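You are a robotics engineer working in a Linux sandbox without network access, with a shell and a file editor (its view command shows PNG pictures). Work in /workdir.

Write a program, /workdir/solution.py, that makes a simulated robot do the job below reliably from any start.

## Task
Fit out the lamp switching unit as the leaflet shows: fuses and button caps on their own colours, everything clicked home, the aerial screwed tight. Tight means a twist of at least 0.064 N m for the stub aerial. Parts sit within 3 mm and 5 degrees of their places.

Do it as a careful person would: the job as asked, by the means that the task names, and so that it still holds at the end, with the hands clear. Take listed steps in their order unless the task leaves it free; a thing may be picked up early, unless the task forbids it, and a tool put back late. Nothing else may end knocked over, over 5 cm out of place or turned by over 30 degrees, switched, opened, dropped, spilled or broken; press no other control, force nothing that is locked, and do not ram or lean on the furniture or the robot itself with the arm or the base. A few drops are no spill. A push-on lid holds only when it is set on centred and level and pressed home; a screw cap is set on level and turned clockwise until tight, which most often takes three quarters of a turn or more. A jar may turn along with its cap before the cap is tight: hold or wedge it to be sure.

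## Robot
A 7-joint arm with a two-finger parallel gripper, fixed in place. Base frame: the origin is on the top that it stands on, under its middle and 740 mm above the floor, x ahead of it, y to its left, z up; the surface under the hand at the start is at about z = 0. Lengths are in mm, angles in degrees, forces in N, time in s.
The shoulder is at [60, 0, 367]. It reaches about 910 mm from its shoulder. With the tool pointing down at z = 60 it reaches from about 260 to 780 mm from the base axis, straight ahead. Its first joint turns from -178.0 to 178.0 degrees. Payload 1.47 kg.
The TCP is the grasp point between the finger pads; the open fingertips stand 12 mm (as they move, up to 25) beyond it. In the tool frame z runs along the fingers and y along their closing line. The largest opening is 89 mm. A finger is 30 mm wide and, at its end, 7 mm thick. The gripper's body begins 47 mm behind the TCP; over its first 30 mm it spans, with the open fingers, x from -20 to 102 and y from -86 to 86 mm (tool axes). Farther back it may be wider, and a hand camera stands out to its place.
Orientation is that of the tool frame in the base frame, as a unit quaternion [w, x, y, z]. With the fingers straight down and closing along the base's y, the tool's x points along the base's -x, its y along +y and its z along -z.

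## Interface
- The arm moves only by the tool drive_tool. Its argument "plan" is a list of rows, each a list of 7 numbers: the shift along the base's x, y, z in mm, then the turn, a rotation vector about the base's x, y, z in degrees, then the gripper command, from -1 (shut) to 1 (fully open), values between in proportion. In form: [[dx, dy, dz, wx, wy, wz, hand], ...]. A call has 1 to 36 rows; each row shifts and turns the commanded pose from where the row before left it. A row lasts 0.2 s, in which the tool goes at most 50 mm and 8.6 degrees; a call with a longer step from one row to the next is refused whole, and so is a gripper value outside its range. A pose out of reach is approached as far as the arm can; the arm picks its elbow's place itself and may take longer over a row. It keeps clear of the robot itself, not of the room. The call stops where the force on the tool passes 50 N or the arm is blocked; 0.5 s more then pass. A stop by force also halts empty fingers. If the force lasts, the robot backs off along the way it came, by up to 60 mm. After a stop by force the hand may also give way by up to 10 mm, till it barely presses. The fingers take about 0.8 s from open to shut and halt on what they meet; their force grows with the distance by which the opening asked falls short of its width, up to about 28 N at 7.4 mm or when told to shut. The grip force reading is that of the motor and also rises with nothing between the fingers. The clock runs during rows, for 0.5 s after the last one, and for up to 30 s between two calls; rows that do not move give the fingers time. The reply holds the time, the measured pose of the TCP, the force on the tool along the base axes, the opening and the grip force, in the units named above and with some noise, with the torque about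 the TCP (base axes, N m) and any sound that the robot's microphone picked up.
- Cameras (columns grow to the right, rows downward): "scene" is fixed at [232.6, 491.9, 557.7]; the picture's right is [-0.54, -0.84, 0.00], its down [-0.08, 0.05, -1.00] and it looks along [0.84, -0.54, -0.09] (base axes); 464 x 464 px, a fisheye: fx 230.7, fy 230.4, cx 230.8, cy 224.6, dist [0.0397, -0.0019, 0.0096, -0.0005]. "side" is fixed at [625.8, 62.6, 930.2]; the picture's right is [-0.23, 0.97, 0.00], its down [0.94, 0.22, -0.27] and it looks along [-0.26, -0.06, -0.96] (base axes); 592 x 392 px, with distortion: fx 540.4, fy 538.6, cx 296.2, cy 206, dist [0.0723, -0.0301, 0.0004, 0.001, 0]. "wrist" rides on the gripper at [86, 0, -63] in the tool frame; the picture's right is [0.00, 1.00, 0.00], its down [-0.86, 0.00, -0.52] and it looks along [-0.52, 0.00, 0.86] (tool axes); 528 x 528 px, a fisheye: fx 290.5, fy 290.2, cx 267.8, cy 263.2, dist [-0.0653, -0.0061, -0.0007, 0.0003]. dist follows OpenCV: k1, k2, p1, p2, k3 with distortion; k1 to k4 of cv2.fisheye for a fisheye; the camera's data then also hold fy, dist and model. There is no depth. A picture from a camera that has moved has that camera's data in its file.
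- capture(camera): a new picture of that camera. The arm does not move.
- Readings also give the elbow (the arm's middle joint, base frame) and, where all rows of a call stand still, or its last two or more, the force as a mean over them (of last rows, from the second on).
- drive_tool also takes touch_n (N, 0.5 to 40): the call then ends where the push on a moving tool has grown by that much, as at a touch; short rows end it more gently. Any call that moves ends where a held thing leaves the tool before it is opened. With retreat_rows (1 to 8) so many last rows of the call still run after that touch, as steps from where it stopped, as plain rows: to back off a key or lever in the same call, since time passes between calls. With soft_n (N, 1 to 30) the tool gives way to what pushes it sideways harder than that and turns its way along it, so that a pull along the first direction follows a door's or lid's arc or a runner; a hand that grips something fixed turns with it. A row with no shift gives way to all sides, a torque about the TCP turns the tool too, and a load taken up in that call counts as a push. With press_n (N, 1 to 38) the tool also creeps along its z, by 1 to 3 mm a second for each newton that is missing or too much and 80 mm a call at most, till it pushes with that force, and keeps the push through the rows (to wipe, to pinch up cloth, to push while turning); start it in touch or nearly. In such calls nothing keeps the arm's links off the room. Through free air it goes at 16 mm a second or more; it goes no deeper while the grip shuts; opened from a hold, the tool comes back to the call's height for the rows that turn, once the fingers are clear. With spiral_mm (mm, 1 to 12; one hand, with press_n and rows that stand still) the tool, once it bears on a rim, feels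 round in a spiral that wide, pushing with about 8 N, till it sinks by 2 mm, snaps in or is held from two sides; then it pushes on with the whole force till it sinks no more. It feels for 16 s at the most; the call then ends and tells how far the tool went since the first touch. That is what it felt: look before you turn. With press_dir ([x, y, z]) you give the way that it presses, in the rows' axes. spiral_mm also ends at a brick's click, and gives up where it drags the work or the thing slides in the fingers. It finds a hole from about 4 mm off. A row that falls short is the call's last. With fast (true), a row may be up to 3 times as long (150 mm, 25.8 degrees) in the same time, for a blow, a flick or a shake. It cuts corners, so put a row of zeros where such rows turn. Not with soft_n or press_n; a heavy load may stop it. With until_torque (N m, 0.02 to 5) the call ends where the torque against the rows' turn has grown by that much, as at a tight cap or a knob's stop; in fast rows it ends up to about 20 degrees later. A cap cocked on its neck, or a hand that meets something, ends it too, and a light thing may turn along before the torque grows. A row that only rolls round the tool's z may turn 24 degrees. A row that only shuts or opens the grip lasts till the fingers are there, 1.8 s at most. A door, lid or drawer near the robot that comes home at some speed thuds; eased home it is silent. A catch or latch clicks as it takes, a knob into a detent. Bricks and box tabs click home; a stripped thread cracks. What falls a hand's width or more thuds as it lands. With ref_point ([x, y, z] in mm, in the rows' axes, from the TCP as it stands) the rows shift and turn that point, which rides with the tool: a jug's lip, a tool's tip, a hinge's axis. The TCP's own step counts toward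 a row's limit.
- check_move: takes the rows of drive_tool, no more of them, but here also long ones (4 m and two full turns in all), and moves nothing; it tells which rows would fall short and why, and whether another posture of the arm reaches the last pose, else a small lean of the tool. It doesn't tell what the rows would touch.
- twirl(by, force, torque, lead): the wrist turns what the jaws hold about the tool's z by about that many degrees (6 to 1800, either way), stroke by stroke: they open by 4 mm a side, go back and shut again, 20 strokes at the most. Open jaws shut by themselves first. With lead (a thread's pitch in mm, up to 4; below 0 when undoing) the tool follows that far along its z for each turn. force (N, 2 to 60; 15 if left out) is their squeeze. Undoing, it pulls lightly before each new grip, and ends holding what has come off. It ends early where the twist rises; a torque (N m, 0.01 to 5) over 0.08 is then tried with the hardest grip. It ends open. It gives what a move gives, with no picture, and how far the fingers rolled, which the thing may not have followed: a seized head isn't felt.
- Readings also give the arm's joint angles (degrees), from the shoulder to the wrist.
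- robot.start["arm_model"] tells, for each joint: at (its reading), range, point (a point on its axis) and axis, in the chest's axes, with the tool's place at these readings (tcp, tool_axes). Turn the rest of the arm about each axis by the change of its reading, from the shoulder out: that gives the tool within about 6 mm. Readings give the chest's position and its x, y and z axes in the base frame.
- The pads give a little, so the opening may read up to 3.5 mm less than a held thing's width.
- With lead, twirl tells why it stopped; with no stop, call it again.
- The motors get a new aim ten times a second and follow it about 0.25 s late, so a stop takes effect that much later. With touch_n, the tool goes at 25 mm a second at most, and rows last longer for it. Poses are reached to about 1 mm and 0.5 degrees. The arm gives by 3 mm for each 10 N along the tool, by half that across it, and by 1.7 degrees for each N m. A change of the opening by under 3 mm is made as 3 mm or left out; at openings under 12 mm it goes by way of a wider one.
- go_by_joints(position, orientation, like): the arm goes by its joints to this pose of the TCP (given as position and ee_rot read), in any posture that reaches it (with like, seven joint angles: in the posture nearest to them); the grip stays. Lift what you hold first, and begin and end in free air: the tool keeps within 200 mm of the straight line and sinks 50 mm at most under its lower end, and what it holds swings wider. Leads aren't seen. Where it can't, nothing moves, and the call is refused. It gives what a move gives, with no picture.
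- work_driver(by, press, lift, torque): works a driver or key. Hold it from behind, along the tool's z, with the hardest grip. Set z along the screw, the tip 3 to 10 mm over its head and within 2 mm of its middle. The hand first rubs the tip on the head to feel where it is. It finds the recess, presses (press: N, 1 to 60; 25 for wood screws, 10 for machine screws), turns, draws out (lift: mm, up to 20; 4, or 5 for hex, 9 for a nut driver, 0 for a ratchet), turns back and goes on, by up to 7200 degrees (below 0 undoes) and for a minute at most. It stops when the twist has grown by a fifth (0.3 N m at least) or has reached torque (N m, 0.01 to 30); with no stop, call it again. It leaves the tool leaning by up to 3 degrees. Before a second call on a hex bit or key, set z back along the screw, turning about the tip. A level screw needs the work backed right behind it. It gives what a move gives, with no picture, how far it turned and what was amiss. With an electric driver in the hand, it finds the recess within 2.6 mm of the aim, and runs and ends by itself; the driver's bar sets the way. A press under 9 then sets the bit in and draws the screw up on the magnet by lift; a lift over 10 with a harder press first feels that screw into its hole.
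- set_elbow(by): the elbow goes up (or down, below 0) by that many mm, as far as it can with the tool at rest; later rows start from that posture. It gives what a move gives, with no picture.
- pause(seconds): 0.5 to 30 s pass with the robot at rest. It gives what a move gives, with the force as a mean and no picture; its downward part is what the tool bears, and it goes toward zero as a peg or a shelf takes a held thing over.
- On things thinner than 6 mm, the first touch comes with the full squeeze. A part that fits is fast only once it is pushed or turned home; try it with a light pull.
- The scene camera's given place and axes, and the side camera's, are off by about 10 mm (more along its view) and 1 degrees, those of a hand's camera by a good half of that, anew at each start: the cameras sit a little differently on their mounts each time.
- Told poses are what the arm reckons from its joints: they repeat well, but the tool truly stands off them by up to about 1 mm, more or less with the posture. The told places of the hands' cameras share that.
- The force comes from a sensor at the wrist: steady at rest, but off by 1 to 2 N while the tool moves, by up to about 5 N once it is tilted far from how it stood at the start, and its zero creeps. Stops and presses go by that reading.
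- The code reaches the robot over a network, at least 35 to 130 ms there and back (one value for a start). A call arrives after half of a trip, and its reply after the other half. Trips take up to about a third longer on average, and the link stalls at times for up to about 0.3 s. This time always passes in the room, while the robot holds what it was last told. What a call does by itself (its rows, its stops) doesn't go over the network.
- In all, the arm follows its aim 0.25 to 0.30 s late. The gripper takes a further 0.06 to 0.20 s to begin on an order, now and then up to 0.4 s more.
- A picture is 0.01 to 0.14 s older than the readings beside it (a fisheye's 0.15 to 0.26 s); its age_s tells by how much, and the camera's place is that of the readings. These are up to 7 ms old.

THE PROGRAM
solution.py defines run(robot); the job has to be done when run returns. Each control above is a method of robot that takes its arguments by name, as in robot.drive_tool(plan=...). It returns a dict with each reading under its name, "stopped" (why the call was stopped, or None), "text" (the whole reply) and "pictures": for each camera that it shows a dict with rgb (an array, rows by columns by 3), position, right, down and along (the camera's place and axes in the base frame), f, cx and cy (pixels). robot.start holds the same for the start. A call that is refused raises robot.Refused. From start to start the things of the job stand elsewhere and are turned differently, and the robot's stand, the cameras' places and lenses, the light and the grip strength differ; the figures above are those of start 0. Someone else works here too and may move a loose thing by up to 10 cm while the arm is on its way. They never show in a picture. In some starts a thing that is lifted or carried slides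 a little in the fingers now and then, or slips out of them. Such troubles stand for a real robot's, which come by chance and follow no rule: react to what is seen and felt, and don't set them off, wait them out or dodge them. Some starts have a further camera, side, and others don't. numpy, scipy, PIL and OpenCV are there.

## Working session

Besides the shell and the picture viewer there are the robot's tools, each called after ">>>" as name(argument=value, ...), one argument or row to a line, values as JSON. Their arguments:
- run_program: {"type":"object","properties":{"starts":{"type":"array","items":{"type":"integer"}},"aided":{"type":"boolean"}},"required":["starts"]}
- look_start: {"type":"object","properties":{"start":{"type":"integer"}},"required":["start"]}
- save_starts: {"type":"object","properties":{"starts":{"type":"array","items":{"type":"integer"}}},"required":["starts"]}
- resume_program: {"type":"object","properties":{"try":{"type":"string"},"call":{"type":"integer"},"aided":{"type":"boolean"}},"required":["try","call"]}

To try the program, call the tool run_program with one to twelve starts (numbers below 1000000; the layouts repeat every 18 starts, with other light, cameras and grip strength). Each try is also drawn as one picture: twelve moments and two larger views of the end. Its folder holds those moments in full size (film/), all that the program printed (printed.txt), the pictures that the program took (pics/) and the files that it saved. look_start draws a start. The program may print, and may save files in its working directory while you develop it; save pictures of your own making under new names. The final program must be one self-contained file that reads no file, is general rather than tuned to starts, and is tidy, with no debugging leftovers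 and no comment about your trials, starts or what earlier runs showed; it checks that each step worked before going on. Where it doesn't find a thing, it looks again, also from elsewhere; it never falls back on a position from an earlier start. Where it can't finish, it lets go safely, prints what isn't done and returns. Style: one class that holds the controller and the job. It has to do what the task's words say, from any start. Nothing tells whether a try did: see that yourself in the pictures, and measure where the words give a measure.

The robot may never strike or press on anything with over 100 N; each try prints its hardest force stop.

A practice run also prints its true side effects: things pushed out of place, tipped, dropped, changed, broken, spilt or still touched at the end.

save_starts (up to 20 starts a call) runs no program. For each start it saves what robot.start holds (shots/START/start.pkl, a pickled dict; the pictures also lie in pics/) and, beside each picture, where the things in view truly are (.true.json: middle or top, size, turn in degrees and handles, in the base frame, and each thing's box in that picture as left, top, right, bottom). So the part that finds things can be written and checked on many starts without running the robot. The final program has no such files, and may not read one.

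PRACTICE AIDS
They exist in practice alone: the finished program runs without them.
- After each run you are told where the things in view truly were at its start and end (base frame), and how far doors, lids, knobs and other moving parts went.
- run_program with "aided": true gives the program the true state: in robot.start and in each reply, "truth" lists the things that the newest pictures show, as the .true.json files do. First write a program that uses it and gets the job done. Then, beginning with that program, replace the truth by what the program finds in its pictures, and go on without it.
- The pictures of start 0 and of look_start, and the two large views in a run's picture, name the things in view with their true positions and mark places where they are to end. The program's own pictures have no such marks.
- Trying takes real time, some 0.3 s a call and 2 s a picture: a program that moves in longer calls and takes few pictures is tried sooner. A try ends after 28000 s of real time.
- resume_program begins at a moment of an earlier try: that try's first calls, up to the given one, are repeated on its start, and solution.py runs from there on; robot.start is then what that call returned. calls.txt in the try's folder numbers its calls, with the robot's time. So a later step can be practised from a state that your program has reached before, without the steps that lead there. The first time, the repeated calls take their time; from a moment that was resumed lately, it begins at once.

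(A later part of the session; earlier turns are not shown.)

```bash
cd /workdir; cat src/dev_tail.py; cat src/dev_spiral.py; cat src/e_grips.py; cat lg.sh; cat ed.py
```

```text
# ======================= development tail: logging only
import pickle, time, traceback, copy
np.set_printoptions(precision=1, suppress=True, linewidth=200)
RESUME = None
STOP_AFTER = None
ONLY = None
class Counted:
    def __init__(s, r): s.r, s.n, s.start, s.Refused, s.truth, s.t = r, 0, r.start, r.Refused, [], 0; s.shots = []; s.hops = []; s.q = np.array(r.start['joint angles'])
    def __getattr__(s, name):
        def call(**k):
            try: o = getattr(s.r, name)(**k)
            except s.r.Refused as e:
                print(f'   #{s.n} REFUSED {name}', str(e)[:150], s.q, np.array(k.get('like', 0)), np.array(k.get('position', 0))); s.hops.append((s.q, k, None)); raise
            s.n += 1
            if name == 'go_by_joints':
                s.hops.append((s.q, k, o['joint angles'])); pickle.dump(s.hops, open('hops.pkl', 'wb'))
            q0, s.q = s.q, np.array(o.get('joint angles', s.q))
            s.t = o.get('time_s', s.t)
            if name == 'capture': s.truth = o.get('truth') or []
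            odd = [l for l in o['text'].splitlines() if l.startswith(('heard', 'out of', 'stopped', 'fingers rolled', 'strokes')) and 'as much as was asked' not in l]
            if odd: print(f'   #{s.n} {name}', ' | '.join(odd)[:260])
            if name == 'go_by_joints' and abs(np.array(o['joint angles']) - k['like']).max() > 30: print(f'   #{s.n} POSTURE', q0, np.array(k['like']), s.q)
            return o
        return call
def six(F): return np.r_[F[:3, 3], Rotation.from_matrix(F[:3, :3]).as_rotvec(degrees=True)]
def ang(T): return f'{T[:3,3].round()} h{bearing(np.cross(T[:3,1],-Z)):.0f} t{np.degrees(np.arctan2(T[2,0],-T[2,2])):.0f}'
def brief(p): return f'{p.colour[:3]}{p.kind[:3]}{middle_of(p).round(1)} up{p.frame[2,:3]} m{p.match:.2f} s{getattr(p,"support",0):.2f}'
_standing, _refine = standing_height, refine
class Dev(Fitter):
    def say(s, *a): print(f'#{s.robot.n} t{s.robot.t:.0f}/{time.time()-s.t0:.0f}', *a, flush=True)
    def near_truth(s, place, r=25):
        return [(t['name'], t['centre'], t.get('yaw'), t.get('tilt')) for t in s.robot.truth if length(np.array(t['centre']) - place) < r and 'unit' not in t['name']]
    def photograph(s):
        v = super().photograph(); v.number = len(s.shots) + 1
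        s.shots.append(dict(call=s.robot.n, tool=s.tool, gap=s.gap, truth=s.robot.truth, unit=s.unit and s.unit.frame, held=s.held and (s.held.kind, s.held.colour, s.held.hold),
                            rises=[x.rise for x in s.seats], mount=s.mount, balance=s.balance, leaflet=s.leaflet and s.leaflet.frame))
        pickle.dump(s.shots, open('shots.pkl', 'wb'))
        return v
    def study(s, views):
        s.say('survey', len(views), 'unit', six(s.unit.frame)[[0, 1, 5]], 'leaflet', six(s.leaflet.frame)[[0, 1, 5]])
        super().study(views)
        s.say('study', s.printed, 'mount', six(s.mount).round(2).tolist(), 'unit', six(s.unit.frame), 'leaflet', six(s.leaflet.frame)[[0, 1, 5]])
        print('     ', ' | '.join(brief(p) for p in s.loose))
    def fill(s, seat):
        if ONLY is None or any(seat is s.seats[i] for i in ONLY): super().fill(seat)
    def advance(s, seat):
        st = {k: v for k, v in s.__dict__.items() if k not in ('robot', 'shots')}
        st['loose'] = [Record(**{k: v for k, v in p.__dict__.items() if k != 'views'}) for p in s.loose]
        if s.save: pickle.dump(st, open(f'state_{s.robot.n}.pkl', 'wb'))
        try: super().advance(seat)
        except ValueError: print(traceback.format_exc()); raise
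        if STOP_AFTER and STOP_AFTER(s, seat): raise SystemExit
    def search(s):
        n = len(s.hints); super().search(); s.say('search', 'hint' if n else 'sweep', f'pic{len(s.shots)}', ang(s.tool))
    def take_stock(s, views, wanted=None):
        f = super().take_stock(views, wanted)
        if len(views) == 1: print(f'      pic{len(s.shots)} stock:', ' | '.join(brief(p) for p in f))
        return f
    def find(s, seat):
        p = super().find(seat); s.say('FOUND', brief(p), 'propped' * bool(s.props_of(p)), s.near_truth(middle_of(p))); return p
    def pick(s, part, way):
        s.say(f'pick pic{len(s.shots)}', brief(part), 'direct' if way.held.chances else 'CARRY', f'tot{way.total:.1f}', ang(way.path[-1]), f'gap{way.gaps[0]:.0f} q', s.joints.round())
        planned = way.held.hold
        super().pick(part, way)
        print('      gap', s.gap, 'hold-planned', six(s.held.hold @ inverse(planned))[3:], s.held.hold[:3, 3] - planned[:3, 3])
    def put_down(s, seat):
        super().put_down(seat); s.say('put down', brief(s.loose[-1]))
    def sees_unit(s, view, about=BOARD * Z):
        a = s.unit.frame; ok = super().sees_unit(view, about)
        print(f'      pic{len(s.shots)} unit', ok, f'sup{s.last_support[0]:.2f} agree{agreement(view[-1:], s.unit):.2f}', carry(inverse(a) @ s.unit.frame, about) - about, f'{six(inverse(a) @ s.unit.frame)[5]:.2f}')
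        return ok
    def follow_unit(s):
        super().follow_unit(); s.say('follow unit', six(s.unit.frame)[[0, 1, 5]])
    def true_hold(s, view, way):
        part = view.load[0]; a = part.frame; m0 = middle_of(s.in_hand()[0]); r = super().true_hold(view, way)
        tr = s.near_truth(middle_of(part), 14); m1 = middle_of(s.in_hand()[0])
        print(f'      inhand sup{s.last_support[0]:.2f} shift', (part.frame - a)[:3, 3] @ view.camera[:3, :2], r, 'mid', m0, 'moved', m1 - m0, tr)
        return r
    def bear_down(s, limit):
        tr = []; z0 = s.tool[:3, 3]
        try:
            for load in super().bear_down(limit):
                tr.append(f'{z0[2]-s.tool[2,3]:.1f}:{load:.1f}'); yield load
        finally:
            ax = s.unit.frame[:3, :3]; print('      push', ' '.join(tr), 'side', ((s.tool[:3, 3] - z0) @ ax)[:2], 'F', ((s.force - s.zero) @ ax)[:2])
    def insert(s, seat, way):
        s.say('insert', seat.colour, seat.kind, ang(way.path[2]), 'lean', (inverse(s.unit.frame) @ way.path[2])[:2, 2], 'short', way.short, 'q', s.joints.round())
        super().insert(seat, way)
        print('      in: tool-mouth', ((s.tool - way.path[2])[:3, 3] @ s.unit.frame[:3, :3]), 'unit z', round(s.unit.frame[2, 3], 1), 'fast', seat.fast)
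    def press(s, seat):
        s.say('PRESS', seat.colour, seat.kind); super().press(seat)
    def gauge(s, seat, view=None):
        try: super().gauge(seat, view)
        finally: s.say(f'gauge pic{len(s.shots)}', seat.colour, seat.kind, 'rise', seat.rise and round(seat.rise, 1), 'fast', seat.fast, s.scores, s.near_truth(s.home_of(seat)[:3, 3] + 15 * Z, 22))
def refine(*a, **k):
    r = _refine(*a, **k); Dev.last_support[0] = r; return r
_showing = showing
def showing(view, part, others):
    r = _showing(view, part, others); Dev.scores.append(f'{Dev.last_support[0]:.2f}*{r:.2f}'); return r
def standing_height(*a):
    Dev.scores.clear(); return _standing(*a)
Dev.last_support, Dev.scores = [0], []
def run(robot):
    r = Counted(robot)
    if RESUME:
        f = Dev.__new__(Dev); f.__dict__.update(pickle.load(open(RESUME, 'rb'))); f.robot = r; r.n = int(RESUME.split('_')[-1][:-4]); f.heed(robot.start)
        f.survey = lambda: None; f.study = lambda v: None
    else: f = Dev(r)
    f.t0, f.shots, f.save = time.time(), [], True
    if RESUME:
        f.save = False
    try: f.work()
    except SystemExit: pass
    except Exception: print(traceback.format_exc())
    f.say('END', [(x.kind[0], x.rise and round(x.rise, 1)) for x in f.seats])

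ONLY=[9,4]
def _insert(s, seat, way):
    mouth = way.path[2]; ax = s.unit.frame[:3,:3]
    offs = [(0.9,0.9),(-1,-1),(2,-1),(-1,2.2),(0,0)] if seat.kind=='radio' else [(1.8,-1.5)]
    for off in offs:
        gate = shifted(mouth, 3*Z + ax@np.r_[off,0]); s.creep(gate); s.settle(gate); s.zero=s.force; t=s.robot.t
        r = s.nudge(-7*Z, step=0.6, touch_n=2)
        print('off',off,'touch',r,((s.tool-mouth)[:3,3]@ax), s.force-s.zero)
        o = s.robot.drive_tool(plan=[[0]*6+[-1]]*4, press_n=8, spiral_mm=3, press_dir=[0,0,-1]); s.heed(o)
        print('   spiral',((s.tool-mouth)[:3,3]@ax), s.force-s.zero, 't',s.robot.t-t, [l for l in o['text'].splitlines() if not l.startswith(('joint','elbow','chest','ee_','pos','time','mom','wrist','fing','grip'))])
        s.ease_off(); print('   eased',((s.tool-mouth)[:3,3]@ax))
        if off is offs[-1]: break
        s.nudge((gate-s.tool)[2,3]*Z, step=2)
        v=s.line_up(way,seat); s.true_hold(v,way); mouth=way.path[2]
    print('push',s.push_in(seat,way)); s.ease_off(); seat.rise=0.0; s.dress_unit()
Dev.insert=_insert


# ---------------------------------------------------------------- ways to hold a part

def lowest(tool, gap):
    """The height of the fingers' lowest corner."""
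    return carry(tool, fingertip_corners(round(gap, 1)))[:, 2].min()


@lru_cache(maxsize=None)
def fingertip_corners(gap):
    return np.vstack([corners for material, corners in finger_solids(gap) if material == 'finger'])


def underside(part):
    return carry(part.frame, part.form.corners)[:, 2].min()


def closing_axes(part):
    """Level lines, in a part's own axes, along which the fingers can close on it."""
    up = part.frame[2, :3]
    if part.kind not in ROUND:
        axes = [X, Y, Z]
    elif abs(up[2]) > 0.7:
        axes = [toward(angle) for angle in range(0, 180, 20)]
    else:
        axes = [unit_length(np.cross(Z, up))] + [Z] * (part.kind == 'cap')
    return [side * axis for axis in axes for side in (1, -1) if abs(axis @ up) < 0.4]


def width_along(part, axis):
    return 12.8 if part.kind == 'aerial' else float(np.ptp(part.form.corners @ axis))


def awkwardness(tool):
    """A cost that grows as the tool turns away from the arm's easiest way to hold it."""
    return length(turn_between(pose(facing(bearing(tool[:3, 3]), 10)), tool)) / 150


def holding(part, tool, axis):
    """A part as it will be held; chances counts the tries at its socket that this grip gets."""
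    return Record(kind=part.kind, colour=part.colour, form=part.form, axis=axis, chances=0,
                  width=width_along(part, axis), hold=settled(inverse(tool) @ part.frame, axis, part))


def grip(held, tool, cost):
    """Ways to come at a grip, with the fingers well open and barely so."""
    rise = unit_length(0.7 * Z - tool[:3, 2])
    back = max(55, (62 - lowest(tool, held.width)) / rise[2])
    path = [shifted(tool, rise * share * back + 4 * Z) for share in (1, 0.6, 0.3, 0.1, 0)] + [tool]
    cost += awkwardness(tool)
    return [Record(path=path, gaps=[held.width + play], held=held, cost=cost + extra)
            for play, extra in ((12, 0), (5, 1.5))]


def fitting_grips(part):
    """Grips on a part as it lies in which it can go straight to its socket."""
    fit, up, found = FITS[part.kind], part.frame[2, :3], []
    standing = up[2] > 0.9
    leans = (0, 15, -15, 30, -30) if standing else (fit.lean, fit.lean - 3)
    for axis, lean, extra in itertools.product(closing_axes(part), leans, fit.spare):
        side = np.cross(Z, axis)
        if not (standing or side @ up > 0.8) or (part.kind == 'radio' and axis @ X):
            continue
        along = -np.cos(np.radians(lean)) * Z - np.sin(np.radians(lean)) * side
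        width = width_along(part, axis)
        tool = part.frame @ pose(np.array([np.cross(axis, along), axis, along]).T,
                                 (fit.free + extra) * Z - fingertip(width) * along)
        short = underside(part) + fit.lift - lowest(tool, width)
        tool = shifted(tool, max(short, 0) * Z if standing else tool[:3, 0] * short / tool[2, 0])
        if pad_cover(part, tool, axis) > 4:
            found += grip(holding(part, tool, axis), tool, abs(lean - leans[0]) / 12 + extra / 2)
    return found


def carrying_grips(part):
    """All grips on a part as it lies that will do to carry it somewhere better."""
    found = []
    middle = carry(part.frame, 20 * Z) if part.kind == 'aerial' else middle_of(part)
    height = np.ptp(carry(part.frame, part.form.corners)[:, 2])
    for axis, tilt, shift, lift in itertools.product(
            closing_axes(part), range(-36, 61, 12), range(-20, 21, 4), (0.8, 4, 10)):
        axes = facing(bearing(part.frame[:3, :3] @ axis) + 90, tilt)
        width = width_along(part, axis)
        tool = pose(axes, middle - fingertip(width) * axes[:, 2] + shift * axes[:, 0])
        tool = shifted(tool, (underside(part) + lift - lowest(tool, width)) * Z)
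        if lift < height - 3 and (cover := pad_cover(part, tool, axis)) > 3:
            held = holding(part, tool, axis)
            off_middle = max(0, abs(carry(inverse(tool), middle)[0]) - 8)
            cost = (20 / cover + off_middle / 8 + abs(tilt - 10) / 60 + 1.5 * abs(axis[2])
                    + min([stance.cost for stance in stances(held)], default=np.inf))
            found += grip(held, tool, cost) if cost < np.inf else []
    return found


def pad_cover(part, tool, axis):
    """The area of the part's flanks, in mm2, that lies under the less covered of the pads."""
    points, areas = skin(part.kind, part.colour)
    width, across = width_along(part, axis), points @ axis
    x, _, z = carry(inverse(tool) @ part.frame, points).T
    under = (abs(x) < 14.5) & (z < fingertip(width) - 1)
    middle = (across.min() + across.max()) / 2
    return min(areas[under & (side * (across - middle) > width / 2 - 1.2)].sum() for side in (1, -1))


@lru_cache(maxsize=None)
def skin(kind, colour):
    form = shape(part_shape(kind, colour).solids, 0.9)
    return form.points, form.areas


def settled(hold, axis, part):
    """A part's pose in the hand once the pads have squared and centred it."""
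    along = hold[:3, :3] @ axis
    square = Rotation.align_vectors([Y * np.sign(along[1])], [along])[0].as_matrix()
    middle = middle_of(Record(form=part.form, frame=hold))
    return pose(square, middle * [1, 0, 1]) @ pose(place=-middle) @ hold


def seatings(held, home):
    """Ways to bring a held part down toward its home, which is a frame in the room."""
    fit, found = FITS[held.kind], []
    angles = range(0, 360, 15) if held.kind in ROUND else range(0, 360, 180)
    travel = fit.mouth - fit.home
    for angle in angles[:1] if held.kind == 'radio' else angles:
        tool = home @ pose(spin(Z, angle)) @ inverse(held.hold)
        top = max(travel + 40, 70 - lowest(tool, held.width))
        for short, extra in fit.shorts:
            found.append(Record(
                path=[shifted(tool, rise * Z) for rise in (top, top / 2, travel, short)],
                gaps=[held.width, held.width + 7], short=short,
                cost=awkwardness(tool) + extra))
    return found


def stances(held):
    """Ways to hold a part on the bench, over the origin, or as little above it as the hand allows.

    The radio board leans when it is set on edge, so as to tip the right way.
    """
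    first, found = X if abs(held.axis[2]) > 0.5 else Z, []
    for up in [side * axis for axis in (first, np.cross(first, held.axis)) for side in (1, -1)]:
        if up[2] < -0.5 or (up[2] > 0.5 and held.kind in TOPPLING):
            continue
        x, _, z = held.hold[:3, :3] @ (up + 0.25 * Z * (held.kind == 'radio'))
        tool = pose(facing(0, np.degrees(np.arctan2(x, -z))))
        part = Record(form=held.form, frame=tool @ held.hold)
        tool = shifted(tool, -middle_of(part) * [1, 1, 0] - underside(part) * Z)
        body = carry(tool, hand_points(round(held.width))[1])
        drop = max(0.0, 0.6 - lowest(tool, held.width), 8 - body[:, 2].min())
        if drop < 16:
            unsteady = 3 * abs(up[0]) if held.kind == 'fuse' else -2 * up[2]
            found.append(Record(tool=tool, drop=drop, cost=drop / 2 + unsteady))
    return found


def layings(held, spot):
    """Ways to put a held part down at a spot on the bench, each with the part as it then lies."""
    found = []
    for stance, heading in itertools.product(stances(held), range(0, 360, 30)):
        tool = pose(spin(Z, heading), spot) @ stance.tool
        found.append(Record(
            path=[shifted(tool, (stance.drop + rise) * Z) for rise in (70, 35, 12, 0)],
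            part=Record(kind=held.kind, colour=held.colour, form=held.form, frame=tool @ held.hold),
            gaps=[held.width, held.width + 14], cost=stance.cost))
    return found


def downward_ways(place, headings, gap, rise):
    """Ways to bring the fingertips straight down to a place."""
    tools = [pose(facing(heading, 0), place + fingertip(gap) * Z) for heading in headings]
    return [Record(path=[shifted(tool, share * rise * Z) for share in (1, 0.5, 0.1, 0)],
                   gaps=[gap], cost=awkwardness(tool)) for tool in tools]
#!/bin/sh
# lg.sh run from to [width]
grep -v -e REFUSED -e "heard: snap$" -e 'unit True' runs/$1/printed.txt | sed -e 's/; the commanded pose is now the measured one//' -e 's/  */ /g' -e 's/\[ /[/g' | cut -c1-${4:-200} | sed -n "$2,$3p"
def sub(path, old, new):
    path='/workdir/src/'+path+'.py'
    s=open(path).read(); assert s.count(old)==1,(path,old[:60],s.count(old)); open(path,'w').write(s.replace(old,new))
def between(path, start, end, new):
    path='/workdir/src/'+path+'.py'
    s=open(path).read(); assert s.count(start)==1,(start,s.count(start)); a=s.index(start); b=s.index(end,a) if end else len(s); open(path,'w').write(s[:a]+new+s[b:])
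```

```bash
cd /workdir; cat src/a_geom.py src/b_models.py
```

```text
"""Fit out the lamp switching unit: fuses, button caps, relays, radio board, aerial.

All lengths are in mm, angles in degrees and poses are 4 x 4 matrices. Things are modelled as
sets of convex solids, which serve both to find them in the wrist camera's pictures and to keep
the arm clear of them.
"""
import itertools
from contextlib import suppress
from functools import lru_cache
from types import SimpleNamespace as Record

import cv2
import numpy as np
from scipy.spatial.transform import Rotation

X, Y, Z = np.eye(3)

# Per material: its usual colour; the ends of the stretch of chroma (red less green, blue less
# the two) that it covers from washed out to full; the scatter across it; its range of log light.
LOOKS = dict(
    table=((80, 107, 141), (-0.066, 0.12), (-0.088, 0.158), 0.014, (-1.4, 0.5)),
    green=((35, 90, 55), (-0.07, 0), (-0.38, -0.025), 0.025, (-1.8, 0.4)),
    black=((24, 24, 28), (0, 0), (-0.025, 0.085), 0.028, (-4, -0.75)),
    socket=((24, 24, 28), (0, 0), (-0.025, 0.085), 0.35, (-4, -0.7)),
    finger=((28, 29, 33), (0, 0), (-0.025, 0.085), 0.028, (-4, -0.75)),
    blue=((35, 75, 185), (-0.075, 0.23), (-0.15, 0.52), 0.028, (-1.8, 0.6)),
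    white=((205, 205, 210), (0, 0), (-0.022, 0.055), 0.018, (-0.15, 1.5)),
    orange=((200, 95, 40), (0.12, -0.115), (0.39, -0.39), 0.028, (-1.6, 0.6)),
    purple=((115, 55, 165), (0.045, 0.095), (0.2, 0.34), 0.025, (-1.8, 0.7)),
    red=((180, 35, 42), (0.11, -0.045), (0.68, -0.31), 0.025, (-1.8, 0.7)),
    yellow=((205, 180, 45), (0.02, -0.12), (0.078, -0.46), 0.02, (-1.2, 0.9)),
    brass=((160, 125, 45), (0.03, -0.1), (0.135, -0.43), 0.028, (-1.8, 0.7)),
    grey=((150, 150, 156), (0, 0), (-0.025, 0.055), 0.018, (-0.9, 1.5)),
    metal=((140, 140, 146), (0, 0), (-0.02, 0.05), 0.025, (-0.5, 1.5)),
    rack=((85, 85, 92), (0, 0), (-0.025, 0.06), 0.018, (-2.5, 0.6)))
MATERIALS = list(LOOKS) + ['other']
PALETTE = np.array([look[0] for look in LOOKS.values()] + [(0, 0, 0)], float)
TABLE, FINGER, OTHER = map(MATERIALS.index, ('table', 'finger', 'other'))


# ---------------------------------------------------------------- poses

def spin(axis, degrees=1.0):
    return Rotation.from_rotvec(np.multiply(axis, degrees), degrees=True).as_matrix()


def turn_between(start, end):
    """Rotation vector, in the outer axes, that takes one pose's orientation to another's."""
    return Rotation.from_matrix(end[:3, :3] @ start[:3, :3].T).as_rotvec(degrees=True)


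def pose(axes=np.eye(3), place=(0, 0, 0)):
    result = np.eye(4)
    result[:3, :3], result[:3, 3] = axes, place
    return result


def shifted(frame, shift):
    return pose(frame[:3, :3], frame[:3, 3] + shift)


def inverse(frame):
    return pose(frame[:3, :3].T, -frame[:3, :3].T @ frame[:3, 3])


def carry(frame, points):
    return np.asarray(points, float) @ np.swapaxes(frame[..., :3, :3], -1, -2) + (
        frame[:3, 3] if frame.ndim == 2 else frame[..., None, :3, 3])


def twist(six):
    return pose(spin(six[3:]), six[:3])


def length(vectors):
    return np.linalg.norm(vectors, axis=-1)


def unit_length(vectors):
    return vectors / (length(vectors)[..., None] + 1e-12)


def bearing(vector):
    return np.degrees(np.arctan2(vector[1], vector[0]))


def toward(heading):
    return spin(Z, heading) @ X


def facing(heading, tilt):
    """Tool axes with the camera's side toward heading, raised by tilt from pointing down."""
    return spin(Z, heading) @ spin(Y, -tilt) @ np.diag([1.0, -1.0, -1.0])


# ---------------------------------------------------------------- convex solids

def prism(material, outline, low, high, at=(0, 0), taper=1.0):
    outline = np.asarray(outline, float)
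    rings = [np.c_[outline * scale + at, np.full(len(outline), z)]
             for scale, z in ((1.0, low), (taper, high))]
    return material, np.vstack(rings)


def block(material, width, depth, low, high, at=(0, 0)):
    outline = np.array([[1, -1], [1, 1], [-1, 1], [-1, -1]]) * [width / 2, depth / 2]
    return prism(material, outline, low, high, at)


def span(material, xs, ys, zs):
    return block(material, np.ptp(xs), np.ptp(ys), min(zs), max(zs), (np.mean(xs), np.mean(ys)))


def drum(material, diameter, low, high, at=(0, 0), taper=1.0, sides=24):
    angles = np.arange(sides) * 2 * np.pi / sides
    return prism(material, np.c_[np.cos(angles), np.sin(angles)] * diameter / 2, low, high, at,
                 taper)


def moved(solid, frame):
    return solid[0], carry(frame, solid[1])


def shape(solids, step=2.0):
    """Face planes, edges and evenly spread surface samples of a set of convex solids."""
    normals, centres, firsts, edges, samples = [], [], [], [], []
    for index, (_, corners) in enumerate(solids):
        n, first = len(corners) // 2, len(normals)
        firsts.append(first)
        faces = [corners[:n][::-1], corners[n:]]
        for i in range(n):
            j = (i + 1) % n
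            faces.append(corners[[i, j, n + j, n + i]])
            edges += [(corners[i], corners[j], first, first + 2 + i, index),
                      (corners[n + i], corners[n + j], first + 1, first + 2 + i, index),
                      (corners[j], corners[n + j], first + 2 + i, first + 2 + j, index)]
        for face in faces:
            middle = face.mean(0)
            here, there = face - middle, np.roll(face, -1, 0) - middle
            areas = length(np.cross(here, there)) / 2
            normals.append(unit_length(np.cross(here, there).sum(0)))
            centres.append(middle)
            count = max(1, round(areas.sum() / step ** 2))
            order = np.arange(count) + 0.5
            sector = order / count * len(face)
            k, part = sector.astype(int), (sector % 1)[:, None]
            reach = np.sqrt((order * 0.618034 + 0.19) % 1)[:, None] * (count > 1)
            points = middle + reach * (here[k] * (1 - part) + there[k] * part)
            samples += [(p, normals[-1], areas.sum() / count, index) for p in points]
    form = Record(solids=solids, materials=np.array([MATERIALS.index(s[0]) for s in solids]),
                  normals=np.array(normals), centres=np.array(centres), firsts=firsts,
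                  levels=np.sum(np.multiply(normals, centres), 1),
                  faces=[slice(a, b) for a, b in zip(firsts, firsts[1:] + [None])],
                  corners=np.vstack([s[1] for s in solids]),
                  edges=[np.array(column) for column in zip(*edges)])
    samples = [np.array(column) for column in zip(*samples)]
    bare = distance(form, samples[0] + 0.02 * samples[1]) > 0
    form.points, form.outward, form.areas, form.owner = (column[bare] for column in samples)
    return form


def distance(form, points):
    """Distance of points from a shape; below zero inside, and a little short off its edges."""
    heights = points @ form.normals.T - form.levels
    return np.maximum.reduceat(heights, form.firsts, axis=-1).min(-1)


def outline_points(solids, step):
    """Points along all edges of the solids, and a coarser scatter over their faces."""
    form = shape(solids, 1.5 * step)
    along = [np.linspace(a, b, int(length(b - a) / step) + 2) for a, b in zip(*form.edges[:2])]
    return np.unique(np.round(np.vstack(along + [form.points]), 1), axis=0)


def cast(scene, origin, rays):
    """Range and material of the first solid that each ray meets among the scene's things."""
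    ranges = np.full(len(rays), np.inf)
    materials = np.full(len(rays), TABLE)
    for thing in scene:
        form, eye = thing.form, carry(inverse(thing.frame), origin)
        local = rays @ thing.frame[:3, :3]
        gaps = form.levels - form.normals @ eye
        for (material, corners), faces in zip(form.solids, form.faces):
            sights = unit_length(corners - eye)
            ahead = unit_length(sights.sum(0))
            cone = (sights @ ahead).min()
            near = np.flatnonzero(local @ ahead >= (cone if cone > 0 else -1))
            slopes = form.normals[faces] @ local[near].T
            crossings = gaps[faces, None] / np.where(slopes == 0, 1e-12, slopes)
            enter = np.where(slopes < 0, crossings, 0).max(0)
            leave = np.where(slopes >= 0, crossings, ranges[near]).min(0)
            hit = (enter > 0) & (enter < np.minimum(leave, ranges[near]))
            ranges[near[hit]], materials[near[hit]] = enter[hit], MATERIALS.index(material)
    return ranges, materials


# ---------------------------------------------------------------- what things look like

FUSE_COLOURS = ('purple', 'red', 'yellow')
CAP_COLOURS = ('blue', 'white', 'orange')
COLUMNS = (-82.0, -24.0, 34.0)
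FUSE_ROW, CAP_ROW, RELAY_ROW = -9.0, -45.0, 32.0
RADIO_AT, JACK_AT = (88.0, -25.0), (88.0, 45.0)
BOARD = 8.0

# Per kind of part: the height of its underside when home and as it first meets its socket; how
# much of it the fingers leave free, and what may be added to that; their height over the bench
# and their lean where it is picked up lying; how far short of home it may be let go, and at what
# cost; the push that it is given while held.
FITS = dict(
    fuse=Record(home=7.6, mouth=17.5, free=16.0, spare=(0,), lift=0.7, lean=31,
                shorts=((0, 0), (2.8, 6), (4.2, 10)), push=18),
    cap=Record(home=14.5, mouth=20.4, free=4.0, spare=(0, 1.5, 4), lift=2.0, lean=33,
               shorts=((0, 0), (1.5, 3)), push=15),
    relay=Record(home=8.1, mouth=16.0, free=22.5, spare=(0, 1.5, 4), lift=2.5, lean=37,
                 shorts=((0, 0), (3.5, 3)), push=20),
    radio=Record(home=8.3, mouth=14.0, free=3.5, spare=(0, 1.5), lift=2.0, lean=33,
                 shorts=((0, 0), (1.6, 3)), push=22),
    aerial=Record(home=14.4, mouth=21.5, free=15.5, spare=(0, 1.5, 4), lift=2.5, lean=37,
                  shorts=((3.1, 0),), push=7))
ROUND, TOPPLING, BLADED = ('cap', 'aerial'), ('fuse', 'aerial'), ('fuse', 'relay')


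@lru_cache(maxsize=None)
def part_shape(kind, colour):
    """A part upright as it is fitted, the origin in the middle of its underside."""
    if kind == 'fuse':
        solids = [block(colour, 19, 5.1, 6.8, 19.5)]
        solids += [block('metal', 5.1, 0.8, 0, 6.8, (side * 4.7, 0)) for side in (-1, 1)]
    elif kind == 'cap':
        solids = [drum(colour, 20, 0, 13, taper=0.89, sides=32)]
    elif kind == 'relay':
        solids = [block('black', 28, 21, 0, 8.5), block('blue', 28, 21, 8.5, 35)]
    elif kind == 'radio':
        solids = [block('black', 19.5, 31.5, 0, 7), block('red', 24, 40, 7, 8.6),
                  block('metal', 15.4, 16, 8.6, 12, (0, 6.5)),
                  block('black', 7.3, 7.3, 8.6, 9.6, (0, -10.4))]
    elif kind == 'rack':
        solids = [block('rack', 150, 26, 0, 3)]
        solids += [block('rack', 24.7, 10.7, 3, 13, (x, 0)) for x in (-46, 0, 46)]
    else:
        solids = [drum('brass', 14, 0, 9), drum('black', 12.8, 9, 25, taper=0.96),
                  drum('black', 12.3, 25, 52, taper=0.65), drum('black', 8, 52, 54, taper=0.7)]
    return shape(solids, dict(relay=3, radio=2.5, rack=4).get(kind, 1.8))


@lru_cache(maxsize=None)
def unit_shape(pads=('other',) * 3, discs=('other',) * 3, fitted=()):
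    """The unit, its x axis toward the radio's end, with any printed colours and fitted parts."""
    solids = [block('green', 234, 150, 0, BOARD)]
    for side in (-1, 1):
        solids += [block('grey', 243, 2.5, 0, 13.2, (0, side * 78.25)),
                   block('grey', 2.5, 159, 0, 13.2, (side * 120.25, 0)),
                   block('other', 238, 2, 0, BOARD, (0, side * 76)),
                   block('other', 2, 154, 0, BOARD, (side * 118, 0)),
                   block('other', 18, 27, 0, 3, (side * 131, 0))]
    for x, pad, disc in zip(COLUMNS, pads, discs):
        solids += [block(pad, 36, 16.1, BOARD, BOARD + 0.4, (x, FUSE_ROW)),
                   drum(disc, 29.8, BOARD, BOARD + 0.4, (x, CAP_ROW), sides=32),
                   block('socket', 24.7, 10.4, BOARD, 17.5, (x, FUSE_ROW)),
                   block('socket', 33.3, 26.1, BOARD, 15.2, (x, RELAY_ROW)),
                   block('socket', 13.2, 13.2, BOARD, 14.3, (x, CAP_ROW)),
                   drum('other', 7, 14.3, 20, (x, CAP_ROW), sides=8),
                   block('other', 22, 10, BOARD, 20, (x, 65.5)),
                   block('other', 50, 9, BOARD, BOARD + 0.1, (x, -67.5))]
    solids += [block('socket', 24.8, 36.5, BOARD, 13.3, RADIO_AT),
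               drum('other', 10, BOARD, 11, JACK_AT, sides=6),
               drum('brass', 6.2, 11, 19.5, JACK_AT, sides=12)]
    for kind, colour, place in fitted:
        solids += [moved(solid, pose(place=place)) for solid in part_shape(kind, colour).solids]
    return shape(solids, 6.0)


def seats_of(pads, discs):
    """The unit's seats in the leaflet's order; rise is how far a part in one stands above home."""
    rows = (('fuse', pads, FUSE_ROW), ('cap', discs, CAP_ROW), ('relay', ['blue'] * 3, RELAY_ROW))
    seats = [(kind, colour, (x, y)) for kind, colours, y in rows
             for colour, x in zip(colours, COLUMNS)]
    seats += [('radio', 'red', RADIO_AT), ('aerial', 'brass', JACK_AT)]
    return [Record(kind=kind, colour=colour, form=part_shape(kind, colour), rise=None, fast=False,
                   place=at + (FITS[kind].home,), doubted=[], tried=[], spots=[], presses=0)
            for kind, colour, at in seats]


def fingertip(gap):
    """How far the fingertips stand beyond the TCP at an opening."""
    return np.sqrt(55 ** 2 - (gap / 2 - 9) ** 2) - 30.04


def finger_solids(gap):
    solids = []
    for side in (-1, 1):
        for material, half, corner, ys, (front, back) in (
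                ('finger', 15, 2, (0, 2), (1.2, 32)), ('finger', 16, 2.3, (2, 7), (0.2, 32)),
                ('finger', 8, 0.1, (7, 13.8), (11, 40)), ('other', 15, 0.1, (0, 22), (32, 60)),
                ('other', 11, 0.1, (0, 43), (48, 85))):
            tip, root = fingertip(gap) - front, fingertip(gap) - back
            profile = [(half, root), (half, tip - corner), (half - corner, tip),
                       (corner - half, tip), (-half, tip - corner), (-half, root)]
            solids.append(moved(prism(material, profile, *sorted(side * (gap / 2 + np.array(ys)))),
                                pose(spin(X, 90))))
    return solids


BODY_SOLIDS = [span('other', (-32, 33), (-56, 56), (-150, -45)),
               span('other', (-61, -32), (-28, 28), (-125, -81)),
               span('other', (33, 80), (-18, 18), (-150, -85)),
               moved(block('other', 24, 32, -33, 0),
                     pose(spin(Y, -31.2), (86, 0, -70)))]
STAND = shape([span('other', (-135, 138), (-130, 220), (58, 100)),
               span('other', (-135, 110), (-110, 200), (0, 58)),
               drum('other', 220, 100, 150, sides=12),
               drum('other', 150, 100, 430, (60, 0), sides=12),
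               drum('other', 120, 100, 900, (-100, 160), sides=8)], 100)
LEAFLET, LEAFLET_FACE = (
    shape([moved(prism(material, profile, -half, half), pose(np.array([Y, Z, X]).T))], 30)
    for material, profile, half in (('other', [(-100, 0), (102, 0), (54, 273)], 215),
                                    ('white', [(-94, 2), (-93, 2), (56, 266)], 210)))
LEAFLET_FOOT, LEAFLET_SLOPE = np.array([0, -94, 2.0]), unit_length(np.array([0, 150, 264.0]))
DRAWINGS = ((-153, 192), (-51, 192), (51, 192), (153, 192), (-160, 62), (-65, 35), (52, 70),
            (153, 65))


@lru_cache(maxsize=None)
def hand_points(gap):
    """Surface points of the fingers and of the rest of the hand, in the tool's frame."""
    solids = finger_solids(gap)
    return (outline_points([s for s in solids if s[0] == 'finger'], 4),
            outline_points([s for s in solids if s[0] == 'other'] + BODY_SOLIDS, 14))


@lru_cache(maxsize=None)
def hand_shape(gap):
    return shape(finger_solids(gap) + BODY_SOLIDS[:1], 40)
```

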